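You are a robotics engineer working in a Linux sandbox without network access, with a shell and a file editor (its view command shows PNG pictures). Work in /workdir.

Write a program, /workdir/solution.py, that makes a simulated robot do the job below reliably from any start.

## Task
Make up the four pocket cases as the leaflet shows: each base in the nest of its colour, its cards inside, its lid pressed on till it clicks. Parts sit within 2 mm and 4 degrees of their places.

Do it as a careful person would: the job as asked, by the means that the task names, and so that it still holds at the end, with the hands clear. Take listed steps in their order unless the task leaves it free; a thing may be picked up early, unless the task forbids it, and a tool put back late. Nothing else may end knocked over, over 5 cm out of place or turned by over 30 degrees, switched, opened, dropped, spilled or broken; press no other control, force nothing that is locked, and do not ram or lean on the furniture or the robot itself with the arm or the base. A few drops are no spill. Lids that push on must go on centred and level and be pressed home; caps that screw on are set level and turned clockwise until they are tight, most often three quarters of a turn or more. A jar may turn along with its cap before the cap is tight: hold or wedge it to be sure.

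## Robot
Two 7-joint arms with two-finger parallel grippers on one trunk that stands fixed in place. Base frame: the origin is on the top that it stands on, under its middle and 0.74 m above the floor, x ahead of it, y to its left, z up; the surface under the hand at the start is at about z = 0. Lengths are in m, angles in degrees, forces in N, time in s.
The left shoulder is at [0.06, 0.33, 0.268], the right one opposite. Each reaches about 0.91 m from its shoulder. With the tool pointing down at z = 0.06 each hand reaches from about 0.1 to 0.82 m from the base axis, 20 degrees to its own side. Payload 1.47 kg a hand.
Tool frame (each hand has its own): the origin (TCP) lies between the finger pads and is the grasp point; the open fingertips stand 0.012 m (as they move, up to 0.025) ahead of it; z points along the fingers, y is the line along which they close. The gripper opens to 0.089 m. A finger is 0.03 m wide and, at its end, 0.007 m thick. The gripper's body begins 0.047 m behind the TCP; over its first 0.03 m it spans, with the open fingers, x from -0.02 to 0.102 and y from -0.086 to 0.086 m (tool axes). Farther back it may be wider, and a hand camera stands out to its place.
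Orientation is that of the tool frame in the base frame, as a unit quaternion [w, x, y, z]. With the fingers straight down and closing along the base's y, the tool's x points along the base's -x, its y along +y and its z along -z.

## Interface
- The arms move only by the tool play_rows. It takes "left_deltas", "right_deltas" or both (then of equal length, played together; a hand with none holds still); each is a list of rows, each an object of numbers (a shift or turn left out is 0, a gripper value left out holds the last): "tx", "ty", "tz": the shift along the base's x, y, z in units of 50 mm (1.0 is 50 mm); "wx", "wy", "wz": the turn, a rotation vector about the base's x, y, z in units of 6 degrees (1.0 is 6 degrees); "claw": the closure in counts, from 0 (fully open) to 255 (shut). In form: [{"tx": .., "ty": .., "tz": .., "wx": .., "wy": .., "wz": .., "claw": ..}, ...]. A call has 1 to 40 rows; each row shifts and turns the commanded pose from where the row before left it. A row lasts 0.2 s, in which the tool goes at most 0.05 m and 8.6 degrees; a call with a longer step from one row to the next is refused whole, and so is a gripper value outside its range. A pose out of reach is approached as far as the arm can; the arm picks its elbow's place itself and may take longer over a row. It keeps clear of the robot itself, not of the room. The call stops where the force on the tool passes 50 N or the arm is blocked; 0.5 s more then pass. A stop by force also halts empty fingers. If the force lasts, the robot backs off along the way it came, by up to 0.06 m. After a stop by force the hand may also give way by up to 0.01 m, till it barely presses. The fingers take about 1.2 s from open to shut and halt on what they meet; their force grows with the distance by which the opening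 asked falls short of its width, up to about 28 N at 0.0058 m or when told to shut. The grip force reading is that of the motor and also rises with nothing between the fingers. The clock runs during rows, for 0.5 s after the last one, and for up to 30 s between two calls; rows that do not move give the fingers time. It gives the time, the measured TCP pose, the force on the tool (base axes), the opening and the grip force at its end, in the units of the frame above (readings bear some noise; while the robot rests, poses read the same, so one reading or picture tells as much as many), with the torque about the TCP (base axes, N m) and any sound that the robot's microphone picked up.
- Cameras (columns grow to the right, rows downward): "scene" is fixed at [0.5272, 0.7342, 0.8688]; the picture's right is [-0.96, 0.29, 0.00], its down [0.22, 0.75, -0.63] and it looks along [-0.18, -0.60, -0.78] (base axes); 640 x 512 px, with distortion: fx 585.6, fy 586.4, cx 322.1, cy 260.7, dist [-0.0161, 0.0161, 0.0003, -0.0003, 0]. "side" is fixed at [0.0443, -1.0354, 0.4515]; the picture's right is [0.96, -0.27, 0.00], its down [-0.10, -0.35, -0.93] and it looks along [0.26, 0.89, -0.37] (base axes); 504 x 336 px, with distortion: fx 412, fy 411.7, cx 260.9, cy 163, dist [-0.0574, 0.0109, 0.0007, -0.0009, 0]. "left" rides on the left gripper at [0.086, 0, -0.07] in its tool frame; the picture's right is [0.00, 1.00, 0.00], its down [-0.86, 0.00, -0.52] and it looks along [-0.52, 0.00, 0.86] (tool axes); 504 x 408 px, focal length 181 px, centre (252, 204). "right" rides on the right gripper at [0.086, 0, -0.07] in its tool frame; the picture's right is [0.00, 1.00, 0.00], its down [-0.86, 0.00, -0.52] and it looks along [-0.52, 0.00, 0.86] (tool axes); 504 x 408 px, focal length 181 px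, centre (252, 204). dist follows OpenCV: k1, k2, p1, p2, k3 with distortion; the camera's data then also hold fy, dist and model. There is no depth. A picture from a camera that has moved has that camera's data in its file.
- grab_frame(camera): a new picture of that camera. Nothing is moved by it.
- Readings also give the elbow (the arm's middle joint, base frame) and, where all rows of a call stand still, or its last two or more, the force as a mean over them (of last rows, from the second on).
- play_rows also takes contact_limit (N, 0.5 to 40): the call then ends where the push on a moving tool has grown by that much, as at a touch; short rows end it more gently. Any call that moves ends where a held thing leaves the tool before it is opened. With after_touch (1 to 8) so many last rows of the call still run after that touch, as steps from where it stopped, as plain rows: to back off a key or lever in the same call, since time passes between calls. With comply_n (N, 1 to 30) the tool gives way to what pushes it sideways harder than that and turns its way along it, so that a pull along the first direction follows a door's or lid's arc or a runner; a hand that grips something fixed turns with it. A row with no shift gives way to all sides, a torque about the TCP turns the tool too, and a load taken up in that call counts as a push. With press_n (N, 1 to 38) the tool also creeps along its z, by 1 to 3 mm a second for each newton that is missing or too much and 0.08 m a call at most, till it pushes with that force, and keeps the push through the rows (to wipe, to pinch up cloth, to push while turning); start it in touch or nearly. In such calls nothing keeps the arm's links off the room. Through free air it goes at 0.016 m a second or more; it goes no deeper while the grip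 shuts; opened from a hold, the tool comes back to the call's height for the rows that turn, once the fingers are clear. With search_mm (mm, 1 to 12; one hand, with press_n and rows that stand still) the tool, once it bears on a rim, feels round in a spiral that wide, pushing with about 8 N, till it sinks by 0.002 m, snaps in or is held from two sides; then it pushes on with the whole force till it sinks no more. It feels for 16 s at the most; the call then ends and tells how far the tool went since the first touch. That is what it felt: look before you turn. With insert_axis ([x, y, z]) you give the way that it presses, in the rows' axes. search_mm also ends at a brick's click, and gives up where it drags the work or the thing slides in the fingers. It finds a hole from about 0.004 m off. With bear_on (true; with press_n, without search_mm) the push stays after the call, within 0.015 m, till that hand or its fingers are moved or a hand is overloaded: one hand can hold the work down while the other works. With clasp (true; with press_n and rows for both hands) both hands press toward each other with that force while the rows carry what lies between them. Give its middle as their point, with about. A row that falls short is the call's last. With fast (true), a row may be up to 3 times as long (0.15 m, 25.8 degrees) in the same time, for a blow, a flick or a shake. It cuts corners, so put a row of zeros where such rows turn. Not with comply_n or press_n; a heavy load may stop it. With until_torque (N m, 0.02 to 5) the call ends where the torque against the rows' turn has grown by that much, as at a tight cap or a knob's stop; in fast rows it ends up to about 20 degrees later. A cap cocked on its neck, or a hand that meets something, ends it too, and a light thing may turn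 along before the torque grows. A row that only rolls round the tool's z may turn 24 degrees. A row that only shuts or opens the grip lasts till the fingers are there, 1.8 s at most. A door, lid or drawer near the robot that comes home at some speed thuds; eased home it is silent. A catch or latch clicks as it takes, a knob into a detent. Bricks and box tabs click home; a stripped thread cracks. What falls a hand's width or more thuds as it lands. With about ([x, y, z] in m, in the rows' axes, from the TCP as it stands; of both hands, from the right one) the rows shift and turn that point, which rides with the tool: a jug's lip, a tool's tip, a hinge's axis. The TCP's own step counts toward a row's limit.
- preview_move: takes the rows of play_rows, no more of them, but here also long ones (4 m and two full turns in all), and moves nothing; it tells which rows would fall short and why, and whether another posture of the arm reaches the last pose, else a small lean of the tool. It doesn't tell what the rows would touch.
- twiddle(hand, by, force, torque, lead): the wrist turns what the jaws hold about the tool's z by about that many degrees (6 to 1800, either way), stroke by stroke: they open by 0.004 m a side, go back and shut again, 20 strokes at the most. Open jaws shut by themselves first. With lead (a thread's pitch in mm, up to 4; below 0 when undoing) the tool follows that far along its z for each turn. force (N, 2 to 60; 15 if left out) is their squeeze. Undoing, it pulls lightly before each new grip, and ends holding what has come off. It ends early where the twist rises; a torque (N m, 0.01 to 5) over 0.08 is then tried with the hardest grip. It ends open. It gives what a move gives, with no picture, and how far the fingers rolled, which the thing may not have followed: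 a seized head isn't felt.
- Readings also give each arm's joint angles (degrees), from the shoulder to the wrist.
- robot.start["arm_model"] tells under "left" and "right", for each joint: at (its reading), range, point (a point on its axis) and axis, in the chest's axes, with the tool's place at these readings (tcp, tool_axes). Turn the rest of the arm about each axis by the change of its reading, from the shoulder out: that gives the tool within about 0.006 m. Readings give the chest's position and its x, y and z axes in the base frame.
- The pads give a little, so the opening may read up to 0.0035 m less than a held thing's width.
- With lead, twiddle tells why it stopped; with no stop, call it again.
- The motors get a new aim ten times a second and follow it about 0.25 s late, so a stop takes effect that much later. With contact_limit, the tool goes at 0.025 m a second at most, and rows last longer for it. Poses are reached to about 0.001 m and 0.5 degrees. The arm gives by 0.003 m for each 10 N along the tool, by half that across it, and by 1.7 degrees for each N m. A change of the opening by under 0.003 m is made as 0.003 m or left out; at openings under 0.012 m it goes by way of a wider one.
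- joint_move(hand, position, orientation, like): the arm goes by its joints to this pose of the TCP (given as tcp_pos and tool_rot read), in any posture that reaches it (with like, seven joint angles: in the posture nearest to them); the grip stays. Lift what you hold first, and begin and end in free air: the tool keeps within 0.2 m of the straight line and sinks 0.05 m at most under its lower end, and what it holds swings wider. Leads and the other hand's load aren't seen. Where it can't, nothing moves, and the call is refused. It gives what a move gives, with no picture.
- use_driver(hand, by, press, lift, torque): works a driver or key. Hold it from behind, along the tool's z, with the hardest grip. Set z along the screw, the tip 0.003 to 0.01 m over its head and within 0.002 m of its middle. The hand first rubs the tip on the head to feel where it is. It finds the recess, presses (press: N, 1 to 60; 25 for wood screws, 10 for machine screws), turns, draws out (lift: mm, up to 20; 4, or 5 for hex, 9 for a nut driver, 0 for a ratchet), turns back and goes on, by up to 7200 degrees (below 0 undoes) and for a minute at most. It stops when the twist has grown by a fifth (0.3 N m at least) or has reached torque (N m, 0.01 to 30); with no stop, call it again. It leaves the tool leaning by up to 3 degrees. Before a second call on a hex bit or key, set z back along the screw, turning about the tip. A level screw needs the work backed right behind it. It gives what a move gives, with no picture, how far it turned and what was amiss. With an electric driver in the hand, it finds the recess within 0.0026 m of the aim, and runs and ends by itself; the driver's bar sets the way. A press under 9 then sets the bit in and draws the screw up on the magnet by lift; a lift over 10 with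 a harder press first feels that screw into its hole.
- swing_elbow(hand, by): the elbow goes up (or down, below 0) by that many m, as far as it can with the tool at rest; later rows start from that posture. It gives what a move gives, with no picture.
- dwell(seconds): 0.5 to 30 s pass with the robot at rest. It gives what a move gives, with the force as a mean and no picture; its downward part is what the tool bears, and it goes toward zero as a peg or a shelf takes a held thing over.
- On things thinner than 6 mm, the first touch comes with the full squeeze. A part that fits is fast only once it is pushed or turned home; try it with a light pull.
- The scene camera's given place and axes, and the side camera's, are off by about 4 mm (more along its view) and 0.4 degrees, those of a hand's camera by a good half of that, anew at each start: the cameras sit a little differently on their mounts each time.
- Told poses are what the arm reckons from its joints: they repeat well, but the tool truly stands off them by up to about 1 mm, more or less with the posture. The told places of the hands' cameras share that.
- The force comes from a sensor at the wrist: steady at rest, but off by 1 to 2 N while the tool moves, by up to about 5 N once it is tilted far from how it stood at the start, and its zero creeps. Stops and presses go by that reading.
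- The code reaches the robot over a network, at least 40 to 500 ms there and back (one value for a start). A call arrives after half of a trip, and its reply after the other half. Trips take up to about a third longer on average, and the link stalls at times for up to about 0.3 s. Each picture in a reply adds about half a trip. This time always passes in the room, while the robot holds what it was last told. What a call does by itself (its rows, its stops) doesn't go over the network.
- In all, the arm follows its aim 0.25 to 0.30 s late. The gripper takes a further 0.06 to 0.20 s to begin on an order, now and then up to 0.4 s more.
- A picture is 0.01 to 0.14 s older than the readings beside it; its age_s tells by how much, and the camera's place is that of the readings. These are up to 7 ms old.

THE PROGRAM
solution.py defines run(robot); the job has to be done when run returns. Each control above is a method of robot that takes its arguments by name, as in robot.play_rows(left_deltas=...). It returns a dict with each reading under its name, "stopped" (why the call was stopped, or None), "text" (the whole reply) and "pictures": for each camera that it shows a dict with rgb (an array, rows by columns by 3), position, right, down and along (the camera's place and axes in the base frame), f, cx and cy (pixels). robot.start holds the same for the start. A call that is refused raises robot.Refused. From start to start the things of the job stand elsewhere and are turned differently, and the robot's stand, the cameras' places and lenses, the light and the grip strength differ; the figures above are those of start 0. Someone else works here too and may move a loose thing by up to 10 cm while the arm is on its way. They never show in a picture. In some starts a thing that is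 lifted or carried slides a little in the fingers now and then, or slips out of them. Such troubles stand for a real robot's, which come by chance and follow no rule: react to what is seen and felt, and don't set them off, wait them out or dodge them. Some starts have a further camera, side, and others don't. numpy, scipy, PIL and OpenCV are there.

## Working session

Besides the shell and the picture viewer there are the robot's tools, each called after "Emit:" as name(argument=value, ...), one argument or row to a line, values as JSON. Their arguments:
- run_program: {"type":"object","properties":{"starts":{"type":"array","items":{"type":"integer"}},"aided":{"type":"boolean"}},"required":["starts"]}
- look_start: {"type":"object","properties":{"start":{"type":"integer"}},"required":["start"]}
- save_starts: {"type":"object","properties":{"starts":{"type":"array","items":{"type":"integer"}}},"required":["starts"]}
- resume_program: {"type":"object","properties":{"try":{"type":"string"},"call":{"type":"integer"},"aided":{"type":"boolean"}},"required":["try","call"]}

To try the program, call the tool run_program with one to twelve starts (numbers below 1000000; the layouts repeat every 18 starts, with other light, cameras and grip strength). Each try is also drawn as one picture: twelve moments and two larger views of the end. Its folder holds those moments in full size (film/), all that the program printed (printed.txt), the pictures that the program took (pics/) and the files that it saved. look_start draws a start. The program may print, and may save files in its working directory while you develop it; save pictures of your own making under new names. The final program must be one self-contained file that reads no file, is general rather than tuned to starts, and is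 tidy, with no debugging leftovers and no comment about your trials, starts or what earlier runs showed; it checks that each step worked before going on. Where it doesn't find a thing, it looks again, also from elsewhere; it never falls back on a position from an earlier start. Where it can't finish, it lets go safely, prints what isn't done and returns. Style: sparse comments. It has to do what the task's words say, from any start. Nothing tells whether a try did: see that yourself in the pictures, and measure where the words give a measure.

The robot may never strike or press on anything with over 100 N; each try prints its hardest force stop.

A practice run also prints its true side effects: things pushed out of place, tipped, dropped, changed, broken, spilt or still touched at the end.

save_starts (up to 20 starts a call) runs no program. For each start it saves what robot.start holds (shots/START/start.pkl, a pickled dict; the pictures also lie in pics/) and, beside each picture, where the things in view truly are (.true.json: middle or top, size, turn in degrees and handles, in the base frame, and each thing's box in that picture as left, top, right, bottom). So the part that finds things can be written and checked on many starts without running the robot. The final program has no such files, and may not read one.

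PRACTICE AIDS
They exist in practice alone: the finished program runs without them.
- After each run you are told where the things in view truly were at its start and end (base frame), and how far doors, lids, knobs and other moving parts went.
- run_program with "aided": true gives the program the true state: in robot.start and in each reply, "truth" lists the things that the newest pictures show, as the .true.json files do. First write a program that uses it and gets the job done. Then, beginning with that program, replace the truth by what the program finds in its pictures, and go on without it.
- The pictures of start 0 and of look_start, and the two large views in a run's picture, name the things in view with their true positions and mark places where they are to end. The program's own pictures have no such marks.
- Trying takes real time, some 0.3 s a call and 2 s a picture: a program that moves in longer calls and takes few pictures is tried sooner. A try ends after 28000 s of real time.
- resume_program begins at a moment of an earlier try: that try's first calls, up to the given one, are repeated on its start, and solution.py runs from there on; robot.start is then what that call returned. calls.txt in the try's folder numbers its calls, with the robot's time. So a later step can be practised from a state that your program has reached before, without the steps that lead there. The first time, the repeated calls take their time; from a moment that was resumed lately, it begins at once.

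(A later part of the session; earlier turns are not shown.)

```bash
cd /workdir; sed -n 215,335p src/e_job.py
```

```text
                if bench.find(shape, colour) is None:
                    self.track_down(shape, colour, place)
        thing = bench.find(shape, colour)
        if thing is None:
            raise NotFound("it wasn't found")
        self.places[shape, colour] = thing.pose[:2, 3]
        return thing

    # ------------------------------------------------------------ planning

    def seat(self, arm, shape, case, turn):
        return arm.jig @ frame(*NESTS[case], shape.seat, turn)

    def hover(self, shape, seated):
        """The hand's pose over its seated one, from which the part clears what is in the nest."""
        below = PACK.seat + PACK.size[2] if shape is LID else shape.entry
        return raised(seated, below + 0.012 - shape.seat)

    def takes(self, pose, grips, boxes):
        """The ways in which a part at this pose can be taken."""
        near = [box for box in boxes if clearance(pose[None, :3, 3] * (1, 1, 0), [box]) < 0.3] + [Box(frame(), (4, 4, 0))]
        for grip in grips:
            hand = pose @ grip.pose
            strains = {arm: arm.strain(hand) for arm in self.arms}
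            if min(strains.values()) < np.inf and has_room(hand, grip.width, near, 0.001):
                for play in (0.016, 0.01, 0.006):
                    if has_room(hand, grip.width + play, near, 0.0025):
                        yield from (Way(grip.cost + (0.016 - play) * 250 + strain, arm, grip, grip.width + play)
                                    for arm, strain in strains.items() if strain < np.inf)
                        break

    def direct_ways(self, pose, shape, case, boxes):
        """The ways to bring a part from this pose straight to its seat."""
        for way in self.takes(pose, [grip for grip in GRIPS[shape] if grip.plain], boxes):
            arm, hand = way.arm, pose @ way.grip.pose
            for turn in (0,) if shape is PACK else (0, 180):
                seated = self.seat(arm, shape, case, turn) @ way.grip.pose
                if arm.strain(seated) < np.inf and has_room(seated, shape.grip + 0.012, self.bench.tall(), 0.004):
                    swing = abs(arm.stance(seated)[3] - arm.stance(hand)[3])
                    yield way._replace(cost=way.cost + arm.strain(seated) / 2 + swing / 200, turn=turn)

    def free_spots(self, arm, load, near, boxes, case=None, limit=np.inf):
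        """Hand poses, well apart, that set the load down on clear table, from where it can go to its case."""
        shape, shunned = load.shape, list(self.awkward)
        spots = self.bench.ground[clearance(self.bench.ground[:, None] * (1, 1, 0), boxes) > 0.05]
        vectors = grid(range(len(spots)), [0], np.arange(0, 360, 30) * DEG)
        vectors = np.c_[spots[vectors[:, 0].astype(int), :2], np.zeros((len(vectors), 3)), vectors[:, 2]]
        turns = np.abs(wrap(vectors[:, 5] / DEG - heading(near)))
        order = np.argsort(np.linalg.norm(vectors[:, :2] - near[:2, 3], axis=1) + turns / 1500)
        outline, fingers = part_points(shape), hand_points(min(shape.grip + 0.03, FULL_OPENING))
        for pose in from_vector(vectors[order]):
            hand = pose @ np.linalg.inv(load.pose)
            if any(apart(pose, other) < 0.05 for other in shunned) or arm.strain(hand) > min(limit, 3):
                continue
            points = np.vstack([transform(pose, outline), transform(hand, fingers)])
            if (self.bench.on_table(points[:len(outline)]) and clearance(points, boxes) > 0.015
                    and (case is None or any(way.cost < limit for way in self.direct_ways(pose, shape, case, boxes)))):
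                shunned.append(pose)
                yield hand

    def plan(self, thing, shape, case):
        """How to take the part next: for its seat, or to set it down where it can be taken for that."""
        pose, boxes = thing.fits[shape].pose, self.bench.around(thing)

        def cost(way):
            arm, hand = way.arm, pose @ way.grip.pose
            trip = abs(arm.stance(hand)[3] - arm.stance(arm.aim)[3]) / 150
            is_there = arm is self.active and self.is_over(arm, hand)
            misses = sum(np.abs((hand - other) * (0.05, 0.05, 0.05, 1)).max() < 0.006 for other in self.missed)
            return way.cost + 5 * (way.turn is None) + trip + (arm is not self.active) - 2 * is_there + 3 * misses

        caution = dict(self.caution)
        direct = [] if thing.stray else self.direct_ways(pose, shape, case, boxes)
        ways = sorted([*direct, *self.takes(pose, GRIPS[shape], boxes)], key=cost)
        ways = (way for way in ways if way.arm.strain(pose @ way.grip.pose, caution[way.arm]) < np.inf)
        for way in itertools.islice(ways, 24):
            load = Load(shape, thing.colour, way.grip.held)
            if way.turn is None:
                ends = itertools.islice(self.free_spots(way.arm, load, pose, boxes), 2)
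            else:
                ends = [self.seat(way.arm, shape, case, way.turn) @ way.grip.pose]
            if any(self.works(way, load, pose, end) for end in ends):
                return way
            caution[way.arm] += 0.005
        return None

    def works(self, way, load, pose, end):
        """Whether the arm can go and take the load from that pose, and carry it till the hand is at the end pose."""
        arm, hand, boxes = way.arm, pose @ way.grip.pose, self.bench.in_the_way()
        self.use(arm)
        paths = [arm.route(arm.aim, raised(hand, LOOK_HEIGHT), arm.points(way.opening), boxes), hand[None],
                 arm.route(hand, raised(end, 0.03), arm.points(load.shape.grip, load), boxes), end[None]]
        return all(path is not None for path in paths) and arm.allows(*paths)

    @staticmethod
    def is_over(arm, hand):
        return apart(hand, arm.aim) < 0.02 and np.linalg.norm(to_vector(relative(hand, arm.aim))[3:]) < 12 * DEG

    # ------------------------------------------------------------ handling

    def approach(self, shape, colour, case):
        """Brings a hand over the part, until a look from there agrees with the plan."""
        way = view = None
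        for looks in range(6):
            thing = self.locate(shape, colour)
            pose = thing.fits[shape].pose
            self.doubt = shape, colour, pose[:2, 3]
            if way and (thing.stray or thing.seen_in is view and (way.turn is not None or looks > 1)):
                hand = pose @ way.grip.pose
                if (self.is_over(way.arm, hand) and has_room(hand, way.opening, self.bench.around(thing), 0.0012)
                        and (way.arm.strain(hand) < 1 or way.arm.allows(hand[None]))):
                    return thing, way, hand
            way = self.plan(thing, shape, case)
            if way is None:
                if thing.weight > 2:
                    self.drag(thing, shape)
                raise Trouble("neither hand can take it as it lies")
            say("plan", way.arm.side, brief(pose), "grip", brief(way.grip.pose, 1000), round(way.opening, 3), "turn", way.turn, "ev %.1f w %.1f" % (thing.lid_evidence, thing.weight), way.arm.stance(pose @ way.grip.pose)[[0, 1, 3]].round(2))  #D
            way.arm.travel(raised(pose @ way.grip.pose, LOOK_HEIGHT), self.bench.in_the_way(), way.opening)
            view = self.look(way.arm)
        raise Trouble("it couldn't be approached")
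```

```bash
cd /workdir; cat src/b_vision.py
```

```text
# ---------------------------------------------------------------- pictures

def table_colour(rgb, where, known):
    """The commonest colour among the given pixels, or its present shade if it is known."""
    pixels = rgb[where] + 1
    tints = np.log(pixels[:, ::2] / pixels[:, 1:2])
    if known is None:
        counts, *bins = np.histogram2d(*tints.T, bins=60, range=((0.1, 0.7), (-0.7, -0.1)))
        peak = np.unravel_index(cv2.GaussianBlur(counts, (0, 0), 2).argmax(), counts.shape)
        tint = np.array([bins[0][peak[0]], bins[1][peak[1]]])
    else:
        tint = np.log(known[::2] / known[1])
    alike = pixels[np.abs(tints - tint).max(axis=1) < 0.09]
    if len(alike) < 1500:
        return known
    colour = np.median(alike, axis=0) if known is None else known
    return colour * np.percentile(alike[:, 1], 60) / colour[1]


def label_colours(rgb):
    """Names each pixel of a picture that has been balanced on the table."""
    hue, saturation, value = cv2.split(cv2.cvtColor(rgb, cv2.COLOR_RGB2HSV))
    hue = (hue + 60) % 360 - 60
    labels = np.full(hue.shape, OTHER, np.uint8)
    labels[(saturation < 0.17) | (value < 36)] = BLACK
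    labels[(saturation < 0.17) & (value > 145)] = WHITE
    for label, low, high, least, most, bright in (
            (TABLE, 12, 40, 0.28, 0.70, 36), (BOARD, 30, 65, 0.13, 0.40, 120), (BAND, 29, 41, 0.42, 0.80, 105),
            (RED, -8, 10, 0.33, 1, 24), (PINK, -55, -8, 0.12, 0.65, 70), (YELLOW, 41, 65, 0.45, 1, 60),
            (GREEN, 95, 155, 0.20, 1, 0), (TEAL, 155, 200, 0.20, 1, 50), (BLUE, 205, 250, 0.25, 1, 0)):
        labels[(hue >= low) & (hue < high) & (saturation > least) & (saturation <= most)
               & (value > bright) & (value * saturation > 9)] = label
    return labels


class View:
    """A hand camera's picture, with the pose it was taken from and its pixels named by colour."""

    def __init__(self, picture, hand, opening, mount, table):
        self.rgb = np.asarray(picture["rgb"], np.float32)
        self.focal = picture["f"]
        self.centre = np.array([picture["cx"], picture["cy"]]) - 0.5
        # The camera's axes are told more finely than the tool's, its place less finely.
        axes = Rotation.from_matrix(np.array([picture[k] for k in ("right", "down", "along")]).T).as_matrix()
        on_hand = frame(*CAMERA_PLACE, pitch=-CAMERA_TILT) @ frame(yaw=90, roll=180)
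        self.hand = hand.copy()
        self.hand[:3, :3] = axes @ on_hand[:3, :3].T
        self.told = self.hand @ on_hand
        self.camera = self.told @ from_vector(mount)
        self.blocked = self.finger_mask(opening)
        rows, columns = np.indices(self.blocked.shape)
        spots = self.onto_plane(np.dstack([columns, rows]), 0)
        nearby = (np.abs(spots[..., 0] - 0.33) < 0.35) & (np.abs(spots[..., 1]) < 0.7)
        smooth = cv2.GaussianBlur(self.rgb, (0, 0), 0.8)
        self.table = table_colour(smooth, nearby & ~self.blocked, table)
        shade = np.median(smooth, axis=(0, 1)) + 1 if self.table is None else self.table
        self.labels = label_colours((smooth * (np.array([100, 75, 57]) / shade)).astype(np.float32))
        self.labels[self.blocked] = HIDDEN
        across, down = (cv2.Sobel(np.sqrt(smooth + 4), cv2.CV_32F, dx, 1 - dx) for dx in (1, 0))
        self.gradients = np.dstack([np.sum(a * b, axis=2) * ~self.blocked
                                    for a, b in ((across, across), (across, down), (down, down))])

    def finger_mask(self, opening):
        mask = np.zeros(self.rgb.shape[:2], bool)
        mask[int(0.8 * len(mask)):] = True
        inner, tip = opening / 2, -fingertip(opening)
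        pad = ((inner, tip), (inner + 0.007, tip), (inner, tip + 0.04), (inner + 0.014, tip + 0.04))
        link = ((inner, tip + 0.035), (inner + 0.016, tip + 0.032), (inner + 0.034, tip + 0.05),
                (0.06, 0.075), (0.02, 0.075))
        for side, (outline, half) in itertools.product((-1, 1), ((pad, 0.015), (link, 0.010))):
            points = np.array([(x, side * y, z) for x in (-half, half) for y, z in outline])
            mask |= self.cover(transform(self.hand, points), 3)
        return mask

    def project(self, points):
        local = (points - self.camera[:3, 3]) @ self.camera[:3, :3]
        return local[..., :2] / np.maximum(local[..., 2:], 0.005) * self.focal + self.centre

    def onto_plane(self, pixels, z):
        flat = (pixels - self.centre) / self.focal
        rays = flat @ self.camera[:3, :2].T + self.camera[:3, 2]
        return self.camera[:3, 3] + rays * (z - self.camera[2, 3]) / np.minimum(rays[..., 2:], -0.01)

    def cover(self, points, margin=0):
        """The pixels within the outline of these points."""
        mask = np.zeros(self.rgb.shape[:2], np.uint8)
        depth = (points - self.camera[:3, 3]) @ self.camera[:3, 2] - 0.01
        ahead, behind = points[depth > 0], points[depth <= 0]
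        shares = depth[depth > 0, None] / (depth[depth > 0, None] - depth[depth <= 0])
        cuts = ahead[:, None] + (behind - ahead[:, None]) * shares[..., None]
        if len(ahead):
            pixels = self.project(np.vstack([ahead, cuts.reshape(-1, 3)]))
            cv2.fillConvexPoly(mask, cv2.convexHull(np.round(pixels).astype(np.int32)), 1)
        return cv2.dilate(mask, np.ones((2 * margin + 1,) * 2, np.uint8)) > 0

    def at(self, image, points, outside):
        column, row = np.moveaxis(np.round(self.project(points)).astype(int), -1, 0)
        inside = (row >= 3) & (row < image.shape[0] - 3) & (column >= 3) & (column < image.shape[1] - 3)
        return np.where(inside, image[row * inside, column * inside], outside)

    def label(self, points):
        return self.at(self.labels, points, HIDDEN)

    def blobs(self, mask, z, smallest, largest):
        """The patches of the mask whose area on the plane at z is within bounds, as points on that plane."""
        mask = cv2.morphologyEx(mask.astype(np.uint8), cv2.MORPH_OPEN, np.ones((2, 2), np.uint8))
        count, patches, stats, _ = cv2.connectedComponentsWithStats(mask, connectivity=4)
        for index in range(1, count):
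            if stats[index, cv2.CC_STAT_AREA] >= 25:
                points = self.onto_plane(np.argwhere(patches == index)[:, ::-1], z)
                depth = (points - self.camera[:3, 3]) @ self.camera[:3, 2]
                area = np.sum(depth ** 3) / (self.focal ** 2 * (self.camera[2, 3] - z))
                if smallest < area < largest:
                    yield points

    def normals(self, pose, rows):
        pixels = self.project(transform(pose, rows[:, :3]))
        along = self.project(transform(pose, rows[:, :3] + 1e-5 * rows[:, 3:])) - pixels
        return along[:, ::-1] * (1, -1) / np.linalg.norm(along, axis=1, keepdims=True)

    def edge_strength(self, points, normals):
        """From 0 to 1, how plainly the picture shows an edge with that normal at each point."""
        gradients = cv2.remap(self.gradients, self.project(points).astype(np.float32), None, cv2.INTER_LINEAR)
        nx, ny = normals.T
        slope = np.sqrt(np.abs(np.sum(gradients * np.c_[nx * nx, 2 * nx * ny, ny * ny], axis=-1)))
        return slope / (slope + 6)

    def edges_across(self, pixels, normals, reach):
        """How far along each normal the strongest nearby edge lies, and whether there is one."""
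        steps = np.arange(-reach - 2, reach + 2.01, 0.25)
        lines = pixels[:, None] + normals[:, None] * steps[:, None]
        along = (normals[:, ::-1] * (-1, 1))[:, None]
        profiles = sum(cv2.remap(self.rgb, (lines + k * along).astype(np.float32), None, cv2.INTER_LINEAR)
                       for k in (-1, 0, 1)) / 3
        slope = 4 * np.linalg.norm(gaussian_filter1d(profiles, 2.4, axis=1, order=1), axis=2)
        peaks = (slope >= np.roll(slope, 1, axis=1)) & (slope >= np.roll(slope, -1, axis=1))
        weight = slope * peaks * (np.abs(steps) <= reach) * np.exp(-0.5 * (steps / reach) ** 2)
        best = np.clip(weight.argmax(axis=1), 2, len(steps) - 3)
        before, peak, after = (slope[np.arange(len(best)), best + k] for k in (-2, 0, 2))
        fraction = np.clip(0.5 * (before - after) / np.minimum(before - 2 * peak + after, -1e-6), -1, 1)
        return steps[best] + 0.5 * fraction, weight.max(axis=1) > 2.5


# ---------------------------------------------------------------- fitting models to pictures

Fit = namedtuple("Fit", "pose information support score", defaults=(0,))


def climb(score, poses, spread, rounds=6, count=250):
    """Random search for the pose of best score, from the given poses on."""
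    random = np.random.default_rng(0)
    for step in range(rounds):
        best = poses[np.argsort(-score(poses))[:12]]
        changes = from_vector(random.normal(size=(count, 6)) * spread * 0.7 ** step)
        poses = np.concatenate([best, best[random.integers(len(best), size=count)] @ changes])
    return poses[np.argmax(score(poses))]


def segment(start, end, count):
    """Rows of point and direction along an edge, short of its ends."""
    start, end = np.array(start, float), np.array(end, float)
    points = start + (end - start) * np.linspace(0, 1, count + 2)[1:-1, None]
    return np.hstack([points, np.tile((end - start) / np.linalg.norm(end - start), (count, 1))])


def rectangle(x, y, length, width, z, counts):
    ring = [(x + a * length / 2, y + b * width / 2, z) for a, b in ((-1, -1), (1, -1), (1, 1), (-1, 1))]
    return [segment(ring[i], ring[(i + 1) % 4], counts[i % 2]) for i in range(4)]


def dot_edges(eye):
    radial = circle(1, 0, 20)
    return np.vstack([np.hstack([radial * DOT_RADIUS + (x, y, NEST_FLOOR), np.cross((0, 0, 1), radial)])
                      for x, y in NESTS.values()])


def jig_edges(eye):
    edges = rectangle(0, 0, *JIG_SIZE, (30, 30))
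    for x, y in NESTS.values():
        edges += rectangle(x, np.sign(y) * STRIPE_Y, *STRIPE_SIZE, JIG_SIZE[2], (14, 2))
    return np.vstack([*edges, dot_edges(eye)])


def part_edges(shape, eye):
    """The part's outline as seen from the eye, and the plain edges within it."""
    edges = []
    insets, heights = np.array(shape.profile).T
    for axis, side in itertools.product((0, 1), (-1, 1)):
        beyond = side * eye[axis] - shape.size[axis] / 2
        levels = [shape.profile[np.argmax((-beyond - insets) / np.maximum(eye[2] - heights, MM))]]
        slant = beyond / max(eye[2], MM)
        levels += shape.near_edges if slant > 0.1 else shape.far_edges if slant < -0.4 else ()
        for inset, height in levels:
            ends = np.full((2, 3), float(height))
            ends[:, axis] = side * (shape.size[axis] / 2 - inset)
            ends[:, 1 - axis] = np.array([-1, 1]) * (shape.size[1 - axis] / 2 - 0.004)
            edges.append(segment(*ends, (24 if axis else 18) // (1 if (inset, height) == levels[0] else 2)))
    if shape is PACK:
        edges += [segment((x, -0.022, PACK.size[2]), (x, 0.022, PACK.size[2]), 12) for x in BAND_X]
    return np.vstack(edges)


def fit_edges(views, pose, edges, spread, reaches=(3, 2, 1.5), covers=(), change=(0, 0, 0, 0, 0, 0)):
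    """Refines a pose against the pictures' edges. covers are outlines that stand in front of the thing."""
    masks = [np.any([view.blocked] + [view.cover(points, 3) for points in covers], axis=0) for view in views]
    change = np.array(change, float)
    nudges = from_vector(np.eye(6) * 1e-5)
    for reach in reaches:
        now = pose @ from_vector(change)
        slopes, offsets, seen = [np.zeros((0, 6))], [np.zeros(0)], 0
        for view, mask in zip(views, masks):
            rows = edges(relative(now, view.camera)[:3, 3])
            rows = rows[~view.at(mask, transform(now, rows[:, :3]), True)]
            if len(rows) < 2:
                continue
            pixels = view.project(transform(now, rows[:, :3]))
            normals = view.normals(now, rows)
            offset, found = view.edges_across(pixels, normals, reach)
            moved = view.project(transform(now @ nudges, rows[:, :3])) - pixels
            slopes.append((np.sum(moved * normals, axis=2).T / 1e-5)[found])
            offsets.append(offset[found])
            seen += len(rows)
        slopes, offsets, step = np.vstack(slopes), np.concatenate(offsets), np.zeros(6)
        for scale in np.geomspace(reach, max(0.35, reach / 5), 6):
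            weights = 1 / (1 + ((offsets - slopes @ step) / scale) ** 2)
            information = slopes.T @ (slopes * weights[:, None]) + np.diag(spread ** -2)
            step = np.linalg.solve(information, slopes.T @ (weights * offsets) - change / spread ** 2)
        change += step
    support = np.sum(np.exp(-0.5 * ((offsets - slopes @ step) / 0.5) ** 2)) / max(seen, 30)
    return Fit(pose @ from_vector(change), information, support)


def fit_jig(view, guess):
    """The empty jig's pose from a rough guess; the dots come first, as straight edges can be confused."""
    rough = [fit_edges([view], guess @ frame(*shift), dot_edges, slack(8, 8, 3, 0.3, 0.3, 3), (10, 7, 4, 2)).pose
             for shift in ((0, 0, 0), *circle(0.008, 0, 4))]
    return max((fit_edges([view], pose, jig_edges, slack(5, 5, 5, 1, 1, 1), (3, 2, 1.5)) for pose in rough),
               key=lambda fit: fit.support)


def colour_match(view, poses, shape, colour):
    """For each pose, the shares of the part's area that do and don't show its colour, and the shares
    of a ring round it that show that colour and that show table or jig."""
    length, width, height = shape.size
    xs, ys = np.linspace(-1, 1, 10) * (length / 2 - 0.003), np.linspace(-1, 1, 5) * (width / 2 - 0.003)
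    area = grid(xs, ys, [height])
    if shape is not PACK:
        area = np.vstack([area, grid(xs[::3], ys[::2], [0.002])])
    banded = (shape is PACK) & (area[:, 0] > BAND_X[0]) & (area[:, 0] < BAND_X[1])
    labels = view.label(transform(poses, area))
    right = labels == np.where(banded, BAND, colour)
    wrong = ~right & ~np.isin(labels, (HIDDEN, OTHER, BLACK, WHITE))
    ring = np.vstack(rectangle(0, 0, length + 0.008, width + 0.008, 0, (9, 6)))
    eyes = np.einsum("nij,ni->nj", poses[:, :3, :3], view.camera[:3, 3] - poses[:, :3, 3])
    faces_away = np.sum((eyes[:, None] - ring[:, :3]) * np.cross(ring[:, 3:], (0, 0, 1)), axis=2) < 0
    around = view.label(transform(poses, ring[:, :3] + faces_away[..., None] * (0, 0, height)))
    return (right.mean(axis=1), wrong.mean(axis=1), np.mean(around == colour, axis=1),
            np.isin(around, (TABLE, BOARD)).mean(axis=1))


def colour_score(views, poses, shape, colour):
    matches = (colour_match(view, poses, shape, colour) for view in views)
    return sum(right - wrong - spill for right, wrong, spill, _ in matches) / len(views)


def fit_part(views, pose, shape, colour, spread, effort=300):
    """Searches round the pose for the best match of edges and colour, and refines it."""
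    rows = [part_edges(shape, relative(pose, view.camera)[:3, 3]) for view in views]
    normals = [view.normals(pose, edges) for view, edges in zip(views, rows)]

    def score(poses):
        strength = np.mean([view.edge_strength(transform(poses, edges[:, :3]), across).mean(axis=1)
                            for view, edges, across in zip(views, rows, normals)], axis=0)
        return strength + 0.3 * colour_score(views, poses, shape, colour)

    changes = np.random.default_rng(0).normal(size=(4 * effort, 6)) * spread
    changes *= np.linspace(0, 1, len(changes))[:, None] ** 0.5
    best = climb(score, pose @ from_vector(changes), 0.3 * spread, 5, effort)
    fit = fit_edges(views, pose, lambda eye: part_edges(shape, eye), spread, (1.5, 1.25, 1),
                    change=to_vector(relative(pose, best)))
    return fit._replace(score=score(fit.pose[None])[0])


def shows(view, pose, shape, colour):
    right, wrong, spill, ground = (share[0] for share in colour_match(view, pose[None], shape, colour))
    return right > 0.5 and wrong < 0.25 and spill < 0.3 and ground > 0.25


def poses_over(points, z, count=400):
    """Level poses of any heading, spread over the points."""
    random = np.random.default_rng(0)
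    vectors = np.zeros((count, 6))
    vectors[:, :2] = points[random.integers(len(points), size=count), :2]
    vectors[:, 2] = z
    vectors[:, 5] = random.uniform(-np.pi, np.pi, count)
    return from_vector(vectors)


def shapes_of(colour):
    return (BASE, LID) if colour in NESTS else (PACK,)


def find_parts(view, colour, ignored):
    """Parts of this colour that lie flat on the table, each as a fit for every shape it may have."""
    shapes = shapes_of(colour)
    area = shapes[0].size[0] * shapes[0].size[1]
    mask = (view.labels == colour) & ~ignored
    found = []
    for points in view.blobs(mask, 0.015, 0.25 * area, 6 * area):
        for _ in range(2):
            if len(points) < 25 or min(np.linalg.norm(points[0, :2] - s) for s in SHOULDERS.values()) > 0.9:
                break
            pose = climb(lambda poses: colour_score([view], poses, shapes[-1], colour),
                         poses_over(points, 0), slack(8, 8, 0, 0, 0, 14))
            if not shows(view, pose, shapes[-1], colour):
                break
            found.append({shape: fit_part([view], pose, shape, colour, slack(5, 4, 0.3, 0.03, 0.03, 3), 120)
                          for shape in shapes})
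            rest = points[~view.at(view.cover(transform(pose, corners(shapes[-1].size)), 3), points, True)]
            points = rest if len(rest) > 0.2 * len(points) else []
    return found


def find_stray(views, spots, shape, colour):
    """The pose of a part at one of these spots that may lie askew, from views of several sides."""
    def score(poses):
        return colour_score(views, poses, shape, colour)

    def refine(pose):
        return fit_part(views, pose, shape, colour, slack(3, 3, 4, 6, 5, 4), 200)

    spots = spots[np.mean([view.label(spots) == colour for view in views], axis=0) > 0.5]
    if len(spots) < 5:
        return None
    guesses = poses_over(spots, np.linspace(0, 0.035, 1500), 1500)
    guesses, fits = guesses[np.argsort(-score(guesses))], []
    while len(guesses) and len(fits) < 3:
        alike = (np.linalg.norm(guesses[:, :2, 3] - guesses[0, :2, 3], axis=1) < 0.03) & (
            np.abs(guesses[:, :3, 0] @ guesses[0, :3, 0]) > 0.8)
        fits.append(refine(climb(score, guesses[alike], slack(7, 7, 6, 10, 8, 10), 8)))
        guesses = guesses[~alike]
    for y, pitch, roll in ((5, 0, 12), (-5, 0, 12), (5, 0, -12), (-5, 0, -12), (0, 8, 0), (0, -8, 0), (0, 0, 0)):
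        fits.append(refine(max(fits, key=lambda fit: fit.score).pose @ frame(0, y * MM, 0, 0, pitch, roll)))
    best = max(fits, key=lambda fit: fit.score)
    say("  stray", brief(best.pose), "score %.2f sup %.2f" % (best.score, best.support))  #D
    return best.pose if best.score > 0.62 and tilt(best.pose) < 50 else None


def find_jig(views):
    """The jig's pose, from pairs of its coloured dots or stripes."""
    marks, wanted = [], []
    for colour, (x, y) in NESTS.items():
        stripe = grid(x + np.linspace(-0.034, 0.034, 6), [np.sign(y) * STRIPE_Y], [JIG_SIZE[2]])
        dot = grid((x - 0.011, x + 0.011), (y - 0.011, y + 0.011), [NEST_FLOOR])
        marks += [stripe, dot]
        wanted += [colour] * (len(stripe) + len(dot))
    marks += [grid((-0.118, 0, 0.118), np.linspace(-0.09, 0.09, 5), [JIG_SIZE[2]])]
    marks, wanted = np.vstack(marks), np.array(wanted + [BOARD] * 15)

    def score(view, poses):
        labels = view.label(transform(poses, marks))
        return np.mean(np.where(labels == wanted, 1, -0.5 * (labels != HIDDEN)), axis=1)

    found = []
    for view in views:
        spots = [(colour, points[:, :2].mean(axis=0)) for colour in NESTS
                 for points in view.blobs(view.labels == colour, 0.012, 0.0005, 0.002)]
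        guesses = []
        for ((first, p), (second, q)), on_stripes in itertools.product(itertools.combinations(spots, 2), (0, 1)):
            a, b = (np.array(NESTS[c]) * (1, STRIPE_Y / 0.052 if on_stripes else 1) for c in (first, second))
            if first != second and abs(np.linalg.norm(q - p) - np.linalg.norm(b - a)) < 0.012:
                yaw = np.degrees(np.arctan2(*(q - p)[::-1]) - np.arctan2(*(b - a)[::-1]))
                guesses.append(frame(*(p + q) / 2, yaw=yaw) @ frame(*-(a + b) / 2))
        if guesses:
            pose = climb(lambda poses: score(view, poses), np.array(guesses), slack(4, 4, 0, 0, 0, 2), 4, 100)
            found.append((score(view, pose[None])[0], view, pose))
    best, view, pose = max(found, key=lambda entry: entry[0], default=(0, None, None))
    if best < 0.4:
        return None
    return fit_edges([view], pose, jig_edges, slack(9, 9, 0.01, 0.001, 0.001, 3), (4, 3, 2)).pose


def find_leaflet(views, jig):
    """The middle of the leaflet's lower edge, with x pointing away from the jig."""
    half = LEAFLET_WIDTH / 2
    face = frame(pitch=LEAFLET_LEAN)
    along, up = np.linspace(-half, half, 22)[1:-1], np.linspace(0.01, 0.1, 8)
    margin = transform(face, np.vstack([grid([0], along, [0.005, 0.011]), grid([0], (0.006 - half, half - 0.006), up)]))
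    beyond = np.vstack([grid([-0.007], along, [0]), transform(face, grid([0], (-half - 0.01, half + 0.01), up))])

    def score(poses):
        total = 0
        for view in views:
            inner, outer = view.label(transform(poses, margin)), view.label(transform(poses, beyond))
            total += np.mean((inner == WHITE) + 0.7 * (inner == BLACK) - (inner == TABLE), axis=1)
            total += np.mean((outer == TABLE) * 1.0 - (outer == WHITE) - 0.7 * (outer == BLACK), axis=1)
        return total

    guesses = grid(np.arange(0.13, 0.4, 0.008), np.arange(-0.3, 0.31, 0.04), np.arange(-24, 25, 4) * DEG)
    poses = jig @ from_vector(np.insert(guesses, [2, 2, 2], 0, axis=1))
    pose = climb(score, poses, slack(4, 15, 0, 0, 0, 2))
    return pose if score(pose[None])[0] > 1 else None


def calibrate(sightings, jig, mount):
    """The jig's pose and the camera's offset on its mount that best explain one hand's views of the jig."""
    scatter = np.diag(slack(0.4, 0.4, 0.4, 0.06, 0.06, 0.06) ** 2)
    weights = [np.linalg.cholesky(np.linalg.inv(np.linalg.inv(information) + scatter)).T
               for _, _, information in sightings]

    def errors(x):
        place = frame(x[0], x[1], yaw=x[2] / DEG)
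        misses = [weight @ to_vector(relative(place, told @ from_vector(x[3:]) @ seen))
                  for weight, (told, seen, _) in zip(weights, sightings)]
        return np.concatenate(misses + [x[3:] / slack(3, 3, 3, 0.4, 0.4, 0.4)])

    x = least_squares(errors, np.r_[jig[:2, 3], heading(jig) * DEG, mount], x_scale=MM, loss="soft_l1", f_scale=2).x
    return frame(x[0], x[1], yaw=x[2] / DEG), x[3:]
```

```bash
cd /workdir; cat x3.py; cat mx.py; cat exp.py; cat build.py; cat ed.py; cat src/z_dev.py; ls
```

```text
class Dropper:
    def __init__(s, r, limit, chance):
        s.r = r; s.start = r.start; s.Refused = r.Refused; s.last = r.start; s.left = limit; s.chance = chance
        s.rng = np.random.default_rng(int(abs(r.start["left_tcp_pos"][0]) * 1e4 + np.asarray(r.start["pictures"]["left"]["rgb"]).sum()) % 99991)
    def __getattr__(s, n): return getattr(s.r, n)
    def play_rows(s, **k):
        h = "left" if "left_deltas" in k else "right"; rows = k[h + "_deltas"]
        if (s.left and len(k) == 1 and len(rows) > 6 and 0.045 < s.last[h + "_opening"] < 0.062 and s.last[h + "_grasp_force"] > 12
                and s.rng.random() < s.chance):
            s.left -= 1
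            cut = len(rows) - 1 - int(s.rng.integers(0, 5))
            s.r.play_rows(**{h + "_deltas": rows[:cut - 1] + [dict(rows[cut - 1], claw=0), rows[cut]]})
            s.r.play_rows(**{h + "_deltas": [{"tz": 0.6}]})
            k = {h + "_deltas": [{"claw": 255}]}
            say("  FORCED DROP")
        s.last = s.r.play_rows(**k)
        return s.last

class Tester(Job):
    dragged = False
    def add(self, case):
        if not self.dragged:
            self.dragged = True
            for shape, colour in ((BASE, BLUE), (PACK, WHITE), (LID, BLACK)):
                try:
                    thing, way, hand = self.approach(shape, colour, case)
                    say("DRAG", shape.name, brief(thing.pose))
                    self.drag(thing, shape)
                    say("EXPECT", self.doubt[2]); self.recover()
                except Trouble as t: print("drag test", t)
        return super().add(case)

def run(robot):
    robot = Logged(Dropper(robot, 6, 0.28))
    job = Tester(robot)
    for step in (job.perform, job.finish):
        try: step()
        except Trouble as trouble: print(f"Stopped: {trouble}")
        except Exception: robot.save(); raise
    robot.save()
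    job.report()
from mock import *
import main,io,contextlib,traceback
exec(open(sys.argv[1]).read(),main.__dict__)
for n in map(int,sys.argv[2:]):
    m=Mock(n); buf=io.StringIO()
    with contextlib.redirect_stdout(buf):
        try: main.run(m)
        except Exception: traceback.print_exc(file=sys.stdout)
    open(f'/tmp/mock{n}.txt','w').write(buf.getvalue())
    for l in [l for l in buf.getvalue().splitlines() if not l.startswith('[') and 'made up' not in l][:24]: print('   ',l[:150])
    print('layout',n,'bad',m.verdict(),'hits',m.hits,'calls',len(LOG),flush=True)
import sys
from build import build
open('/workdir/solution.py','w').write(build(True)+'\n'+open(sys.argv[1]).read())
import sys,glob,re
def build(debug):
    s=''.join(open(f).read()+('\n' if i else '\n') for i,f in enumerate(sorted(glob.glob('/workdir/src/[a-y]_*.py')))).rstrip()+'\n'
    if debug: return s+open('/workdir/src/z_dev.py').read()
    return ''.join(l for l in s.splitlines(True) if not l.rstrip().endswith('#D'))
if __name__=='__main__': open('/workdir/solution.py','w').write(build(len(sys.argv)<2 or sys.argv[1]!='final'))
def sub(f,*pairs):
    p='/workdir/'+f; s=open(p).read()
    for a,b in zip(pairs[::2],pairs[1::2]):
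        assert s.count(a)==1,(s.count(a),a)
        s=s.replace(a,b)
    open(p,'w').write(s)

import pickle, time, os
np.set_printoptions(suppress=True, legacy="1.25")
LOG = []
JITTER = 0
CLOCK = [0.0, time.time()]
import builtins
SAID = []
def say(*a):
    line = " ".join(map(str, ("[%d %.0f]" % (len(LOG), CLOCK[0]), *a))); SAID.append(line)
    if __name__ == "main": builtins.print(line)
def print(*a):
    SAID.append(" ".join(map(str, a)))
    if "made up" not in SAID[-1] or __name__ == "main": builtins.print(SAID[-1][:150])
def brief(T, k=1):
    e = Rotation.from_matrix(T[:3, :3]).as_euler("ZYX", degrees=True)
    f = "%.4f %.4f %.4f" if k == 1 else "%.1f %.1f %.1f"
    return "(" + f % tuple(T[:3, 3] * k) + " | %.1f %.1f %.1f)" % tuple(e)
class Logged:
    def __init__(s, r):
        s.r = r; s.start = r.start; s.Refused = r.Refused; LOG.clear(); CLOCK[1] = time.time()
    def __getattr__(s, n):
        def call(**k):
            try: o = getattr(s.r, n)(**k)
            except s.r.Refused as e:
                LOG.append((n, k, str(e))); raise
            LOG.append((n, k, o)); CLOCK[0] = o.get("time_s", CLOCK[0])
            return o
        return call
    def save(s):
        say("real time %.0f cpu %.0f" % (time.time() - CLOCK[1], time.process_time()))
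        if type(s.r).__name__ not in ("Mock", "Replay") and __name__ != "main": pickle.dump((dict(s.start), LOG), open("log.pkl", "wb")); open("say.txt", "w").write("\n".join(SAID) + "\n")
__pycache__
a.png
b.png
build.py
calls.py
cap.py
ctx.py
dev.py
dims.py
ed.py
exp.py
fit0.py
fitjig.py
fitparts.py
fs.py
fs2.py
gr.py
gs.py
jf.py
lay.py
lg.py
lib0.py
m0.png
m1.png
m2.png
main.py
mock.py
mont.py
mv.py
mx.py
pic.py
pics
pv.py
pv2.py
rp.py
runs
shots
show.py
slim.py
solution.py
src
st.py
st2.py
start0
t1.py
t10.py
t2.py
t3.py
t4.py
t5.py
t6.py
t7.py
t8.py
t9.py
tc.py
th.py
th2.py
th3.py
th4.py
th5.py
tp.py
tr.py
ts.py
ts2.py
util.py
v1.py
worlds.pkl
x1.py
x2.py
x3.py
```

```bash
cd /workdir; sed -n 203,218p src/e_job.py; cat mock.py; ls runs; ls runs/018*/ | head -30
```

```text
                self.look(arm)
                likely[in_view] *= 0.3
                say("lookout", arm.side, arm.stance(pose)[:4].round(2), len(bench.things))  #D

    def locate(self, shape, colour):
        bench = self.bench
        last = self.places.get((shape, colour), bench.jig[:2, 3])
        for afresh in (False, True):
            if bench.find(shape, colour) is None:
                bench.unseen |= afresh
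                self.search(lambda: bench.find(shape, colour), last)
            for place in last + circle(0.13, 0, 5)[:, :2] if afresh else (last, bench.jig[:2, 3]):
                if bench.find(shape, colour) is None:
                    self.track_down(shape, colour, place)
        thing = bench.find(shape, colour)
        if thing is None:
"""A rough offline stand-in for the robot, to shake out logic errors."""
from dev import *
WORLDS=pickle.load(open('/workdir/worlds.pkl','rb'))
RGB={RED:(150,18,18),BLUE:(20,45,140),GREEN:(25,100,45),BLACK:(18,18,18),WHITE:(205,205,200),YELLOW:(205,180,40),PINK:(205,130,160),TEAL:(50,165,160)}
def quad(x0,x1,y0,y1,z): return np.array([(x0,y0,z),(x1,y0,z),(x1,y1,z),(x0,y1,z)],float)
def boxfaces(l,w,z0,z1,col,l1=None,w1=None):
    a=quad(-l/2,l/2,-w/2,w/2,z0); b=quad(-(l1 or l)/2,(l1 or l)/2,-(w1 or w)/2,(w1 or w)/2,z1)
    return [(np.array([a[i],a[(i+1)%4],b[(i+1)%4],b[i]]),np.array(col)*(.62+.08*(i%2))) for i in range(4)]+[(b,np.array(col))]
def faces(shape,c):
    col=np.array(RGB[c],float); l,w,h=shape.size
    if shape is PACK: return boxfaces(l,w,0,h,col)+[(quad(*BAND_X,-w/2,w/2,h),(170,125,60))]
    if shape is LID: return boxfaces(l,w,0,.023,col)[:4]+boxfaces(l,w,.023,h,col*1.3,l-.006,w-.006)[:4]+[(quad(-l/2+.003,l/2-.003,-w/2+.003,w/2-.003,h),col)]
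    inner=[(f[::-1],k*.8) for f,k in boxfaces(l-.0074,w-.0074,.0045,h,col)[:4]]
    rim=boxfaces(l-.0042,w-.0042,h,h,col*1.2,l-.0074,w-.0074)[:4]
    return [(quad(-l/2+.002,l/2-.002,-w/2+.002,w/2-.002,.0045),col*.9)]+inner+boxfaces(l,w,0,.005,col)[:4]+boxfaces(l,w,.005,h,col,l-.0042,w-.0042)[:4]+rim
class Refused(Exception): pass
class Mock:
    Refused=Refused; offline=True
    def __init__(s,n,seed=0):
        w=WORLDS[n%36]; s.w=w; s.rng=np.random.default_rng(seed); s.t=0; s.cost=0; s.hits=0
        s.parts=[dict(name=k,shape=tshape(k),c=CN[k.split()[0]],T=tpose(t),hand=None) for k,t in w['th'].items() if k!='leaflet']
        s.T={h:T.copy() for h,T in w['hands'].items()}; s.op={h:.0888 for h in s.T}; s.mount={h:s.rng.normal(size=6)*slack(2,2,2,.25,.25,.25) for h in s.T}
        s.tw={h:180+(1 if h=='left' else -1)*w['joints'][h][6] for h in s.T}; s.tw={h:s.twist(h,s.T[h],s.tw[h]) for h in s.T}
        s.bench=Bench(w['jig'],w['leaf']); s.hook=None
        s.start=s.reply(); s.start['pictures']={h:s.render(h) for h in s.T}
    def twist(s,h,T,was):
        wr=T[:2,3]+WRIST*T[:2,2]-SHOULDERS[h]; t=heading(T)-np.degrees(np.arctan2(wr[1],wr[0])); return was+wrap(t-was)
    def ok(s,h,T,tw,was):
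        wr=T[:3,3]+WRIST*T[:3,2]-np.r_[SHOULDERS[h],.268]
        o='left' if h=='right' else 'right'
        return np.linalg.norm(wr)<.705 and np.linalg.norm(wr[:2])>.178 and (abs(tw-180)<168 or abs(tw-180)<=abs(was-180)+1) and clearance(transform(T,hand_points(.07)),ROBOT_BOXES)>.003 and np.linalg.norm(T[:2,3]-s.T[o][:2,3])>.17
    def reply(s,**k):
        d=dict(stopped=None,text='',time_s=s.t,pictures={}); d.update(k)
        for h,T in s.T.items():
            d[h+'_tcp_pos']=(T[:3,3]).round(4).tolist(); d[h+'_tool_rot']=np.roll(Rotation.from_matrix((T@HAND_TO_TOOL)[:3,:3]).as_quat(),1).round(3).tolist()
            d[h+'_opening']=s.op[h]; d[h+'_grasp_force']=27*any(p['hand']==h for p in s.parts); d[h+'_joint angles']=[0,0,0,0,0,0,round((s.tw[h]-180)*(1 if h=='left' else -1),1)]; d[h+'_ft_force']=[0,0,0]
        return d
    def step(s,T,r):
        T=T.copy(); T[:3,3]+=np.array([r.get(k,0) for k in('tx','ty','tz')])*.05
        T[:3,:3]=Rotation.from_rotvec(np.array([r.get(k,0) for k in('wx','wy','wz')])*6,degrees=True).as_matrix()@T[:3,:3]; return T
    def preview_move(s,left_deltas=None,right_deltas=None):
        h='left' if left_deltas else 'right'; rows=left_deltas or right_deltas; T=s.T[h]; tw=s.tw[h]; s.cost+=.7
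        assert len(rows)<=40
        for i,r in enumerate(rows):
            T=s.step(T,r); was=tw; tw=s.twist(h,T,tw)
            if not s.ok(h,T,tw,was): return dict(text=f'would fall short row {i}/{len(rows)}')
        return dict(text='every row is in reach')
    def rest(s,p):
        J=s.w['jig']; R=relative(J,p['T']); z=0
        if clearance(transform(p['T'],part_points(p['shape']))*(1,1,0),[Box(J,JIG_SIZE)])<0:
            z=.014
            for x,y in NESTS.values():
                if abs(R[0,3]-x)<.0012 and abs(R[1,3]-y)<.0012 and abs(wrap(heading(R),180))<1.5: z=.01
        for q in s.parts:
            if q is not p and not q['hand'] and clearance(transform(p['T'],part_points(p['shape']))*(1,1,0),[Box(q['T'],q['shape'].size)])<0.0 or (q is not p and apart(q['T'],p['T'])<.01):
                top=q['T'][2,3]+q['shape'].size[2]
                if apart(q['T'],p['T'])<(.001 if p['shape'] is PACK else .0022) and p['shape'] is not BASE: top=.0145 if p['shape'] is PACK else .016
                z=max(z,top)
        return z
    def play_rows(s,left_deltas=None,right_deltas=None,contact_limit=None,**kw):
        if 'search_mm' in kw:
            h='left' if left_deltas else 'right'; p=next(p for p in s.parts if p['hand']==h); T0=s.T[h]
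            for d in sorted(grid(np.arange(-4,4.1,.5),np.arange(-4,4.1,.5),[0])*MM,key=np.linalg.norm):
                T=frame(*d)@T0; p['T']=T@p['rel']; z=s.rest(p)
                if z<p['T'][2,3]-.002: s.T[h]=raised(T,z-p['T'][2,3]); break
            p['T']=s.T[h]@p['rel']; return s.reply()
        h='left' if left_deltas else 'right'; rows=left_deltas or right_deltas; s.cost+=1.2+.05*len(rows); s.t+=.5
        assert 1<=len(rows)<=40
        for r in rows:
            assert np.linalg.norm([r.get(k,0) for k in('tx','ty','tz')])<=1 and np.linalg.norm([r.get(k,0) for k in('wx','wy','wz')])*6<=8.6,r
        for r in rows:
            s.t+=.2
            held=next((p for p in s.parts if p['hand']==h),None)
            if 'claw' in r:
                want=.0888*(1-r['claw']/255)
                if held and want>s.op[h]:
                    z=s.rest(held); 
                    if held['T'][2,3]-z>.003: print('MOCK drop',held['name'])
                    held['hand']=None; held['T']=frame(*held['T'][:2,3],z,heading(held['T'])); held=None
                elif want<s.op[h] and not held:
                    for p in s.parts:
                        R=relative(s.T[h],p['T'])
                        if abs(R[1,3])<.02 and apart(s.T[h],p['T'])<.065 and s.T[h][2,3]-.025<p['T'][2,3]+p['shape'].size[2] and want<p['shape'].grip<s.op[h] and abs(wrap(heading(s.T[h])-heading(p['T']),180))<25:
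                            p['T']=frame(*(p['T'][:3,3]-R[1,3]*s.T[h][:3,1]),heading(p['T'])+wrap(heading(s.T[h])-heading(p['T']),180)); p['hand']=h; p['rel']=relative(s.T[h],p['T']); held=p
                s.op[h]=held['shape'].grip if held else want
            T=s.step(s.T[h],r); tw=s.twist(h,T,s.tw[h])
            if not s.ok(h,T,tw,s.tw[h]): print('MOCK fell short',h,brief(T)); return s.reply(stopped='short')
            s.T[h]=T; s.tw[h]=tw
            if s.hook: 
                o=s.hook(s,h,held)
                if o: return s.reply(stopped=o)
            pts=transform(T,hand_points(s.op[h]))
            boxes=[Box(p['T'],p['shape'].size) for p in s.parts if p is not held]+s.bench.leaflet+[s.bench.wall,Box(s.w['jig'],JIG_SIZE),Box(frame(),(4,4,0))]
            if clearance(pts,boxes)<-.0005:
                if contact_limit and not held:
                    while clearance(transform(s.T[h],hand_points(s.op[h])),boxes)<0: s.T[h]=raised(s.T[h],.0005)
                    lid=next((p for p in s.parts if p['shape'] is LID and apart(p['T'],T)<.03 and abs(p['T'][2,3]-.016)<.001 and not p.get('snap')),None)
                    if lid and contact_limit>20: lid['snap']=True; return s.reply(stopped='force changed',heard='snap')
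                    return s.reply(stopped='force changed')
                s.hits+=1; print('MOCK hand hits',h,brief(T),[i for i,b in enumerate(boxes) if clearance(pts,[b])<0])
            if held:
                held['T']=T@held['rel']; sink=s.rest(held)-held['T'][2,3]
                if sink>.0004:
                    if not contact_limit: s.hits+=1; print('MOCK load hits',held['name'],brief(held['T'])); continue
                    s.T[h]=raised(T,sink); held['T']=s.T[h]@held['rel']
                    snap=contact_limit>10 and held['shape'] is LID and abs(held['T'][2,3]-.016)<.001
                    held['snap']=held.get('snap') or snap
                    return s.reply(stopped='force changed',**({'heard':'snap'} if snap else {}))
        return s.reply()
    def swing_elbow(s,hand,by): return s.reply()
    def grab_frame(s,camera): s.cost+=2; return dict(pictures={camera:s.render(camera)})
    def render(s,h):
        told=s.T[h]@frame(*CAMERA_PLACE,pitch=-CAMERA_TILT)@frame(yaw=90,roll=180); C=told@from_vector(s.mount[h]); Ci=np.linalg.inv(C); K=3
        im=np.full((408*K,504*K,3),(110,105,85),np.uint8)
        def draw(P,col,cull=True):
            Q=transform(Ci,P)
            if cull and np.cross(Q[1]-Q[0],Q[2]-Q[1])@Q[0]>0: return
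            out=[]
            for a,b in zip(Q,np.roll(Q,-1,0)):
                if a[2]>.01: out.append(a)
                if (a[2]>.01)!=(b[2]>.01): out.append(a+(b-a)*(.01-a[2])/(b[2]-a[2]))
            if len(out)<3: return
            Q=np.array(out); u=(Q[:,:2]/Q[:,2:]*181+(252,204))*K-.5
            cv2.fillConvexPoly(im,np.round(u*16).astype(np.int32),tuple(float(min(v,255)) for v in col),cv2.LINE_8,4)
        J=s.w['jig']
        draw(transform(J,quad(-.75,.405,-1.,1.,0)),(100,75,57))
        for f,c in boxfaces(.248,.216,0,.014,(170,160,125)): draw(transform(J,f),c)
        a=np.linspace(0,6.283,40)[:-1]
        for c,(x,y) in NESTS.items():
            draw(transform(J,quad(x-.0503,x+.0503,y-.0303,y+.0303,.014)),(150,141,110))
            draw(transform(J,np.c_[x+DOT_RADIUS*np.cos(a),y+DOT_RADIUS*np.sin(a),0*a+.01]),RGB[c]); y=np.sign(y)*STRIPE_Y
            draw(transform(J,quad(x-.04,x+.04,y-.006,y+.006,.014)),RGB[c])
        objs=[(s.w['leaf']@frame(pitch=30),[(np.array([(0,.21,0),(0,-.21,0),(0,-.21,.306),(0,.21,.306)]),(200,200,195))],0)]
        objs+=[(frame(*p),boxfaces(.075,.075,0,.3,(230,230,225)),0) for p in SHOULDERS.values()]+[(frame(),boxfaces(.08,.08,0,.11,(30,30,32)),0)]
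        objs+=[(p['T'],faces(p['shape'],p['c']),(1 if p['T'][2,3]>.012 else 0)+(p['shape'] is LID and p['T'][2,3]>.012)+3*bool(p['hand'])) for p in s.parts]
        for T,F,_ in sorted(objs,key=lambda o:(o[2],-np.linalg.norm(o[0][:3,3]-C[:3,3]))):
            for f,c in F: draw(transform(T,f),c)
        for sd in(-1,1):
            for f,c in boxfaces(.03,.007,0,.05,(15,15,15)): draw(transform(s.T[h]@frame(0,sd*(s.op[h]/2+.0035),-fingertip(s.op[h])),f),c)
        im=cv2.GaussianBlur(cv2.resize(im,(504,408),interpolation=cv2.INTER_AREA).astype('f4'),(0,0),.6)
        im=np.clip(im+s.rng.normal(size=im.shape)*1.5,0,255).astype('u1')
        return dict(rgb=im,position=told[:3,3],right=told[:3,0],down=told[:3,1],along=told[:3,2],f=181.,cx=252.,cy=204.)
    def verdict(s):
        bad=[]
        for p in s.parts:
            case=p['c'] if p['c'] in NESTS else next(k for k,v in CARDS.items() if v==p['c'])
            R=relative(s.w['jig']@frame(*NESTS[case],p['shape'].seat),p['T'])
            if np.linalg.norm(R[:3,3])>.002 or abs(wrap(heading(R),360 if p['shape'] is PACK else 180))>4 or (p['shape'] is LID and not p.get('snap')): bad.append(p['name'])
        return bad
if __name__=='__main__':
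    import io,contextlib,traceback
    quiet=len(sys.argv)>2
    for n in map(int,sys.argv[1:]):
        m=Mock(n); t=time.time(); buf=io.StringIO()
        with contextlib.redirect_stdout(buf if quiet else sys.stdout):
            try: run(m)
            except Exception: traceback.print_exc(file=sys.stdout)
        if quiet:
            open(f'/tmp/mock{n}.txt','w').write(buf.getvalue())
            for l in [l for l in buf.getvalue().splitlines() if not l.startswith('[') and 'made up' not in l][:8]: print('   ',l[:170])
        print('layout',n,'bad',m.verdict(),'hits',m.hits,'calls',len(LOG),'est %.0fs'%m.cost,'robot %.0fs'%m.t,'cpu %.0fs'%(time.time()-t),'looks',buf.getvalue().count('lookout'),'relocs',buf.getvalue().count('==')-12,flush=True)
002_start0
003_start0
004_start0
005_start12
006_start12
007_start6
008_start6
010_start6
011_start6
012_start1
012_start12
012_start2
012_start3
013_start19
013_start20
013_start21
013_start25
013_start29
013_start31
013_start32
013_start35
014_start37
014_start38
014_start39
014_start43
014_start44
014_start47
014_start49
014_start50
014_start51
014_start53
015_start10
015_start12
015_start16
015_start4
015_start6
015_start9
016_start26
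016_start39
016_start47
016_start50
016_start53
016_start55
016_start56
016_start61
016_start62
016_start67
016_start69
016_start71
018_start0
018_start12
018_start14
018_start15
018_start26
018_start4
018_start5
018_start9
runs/018_start0/:
calls.txt
film
film.png
log.pkl
pics
printed.txt
say.txt
slim.pkl
solution.py

runs/018_start12/:
calls.txt
film
film.png
log.pkl
pics
printed.txt
say.txt
slim.pkl
solution.py

runs/018_start14/:
calls.txt
film
film.png
log.pkl
pics
printed.txt
say.txt
```

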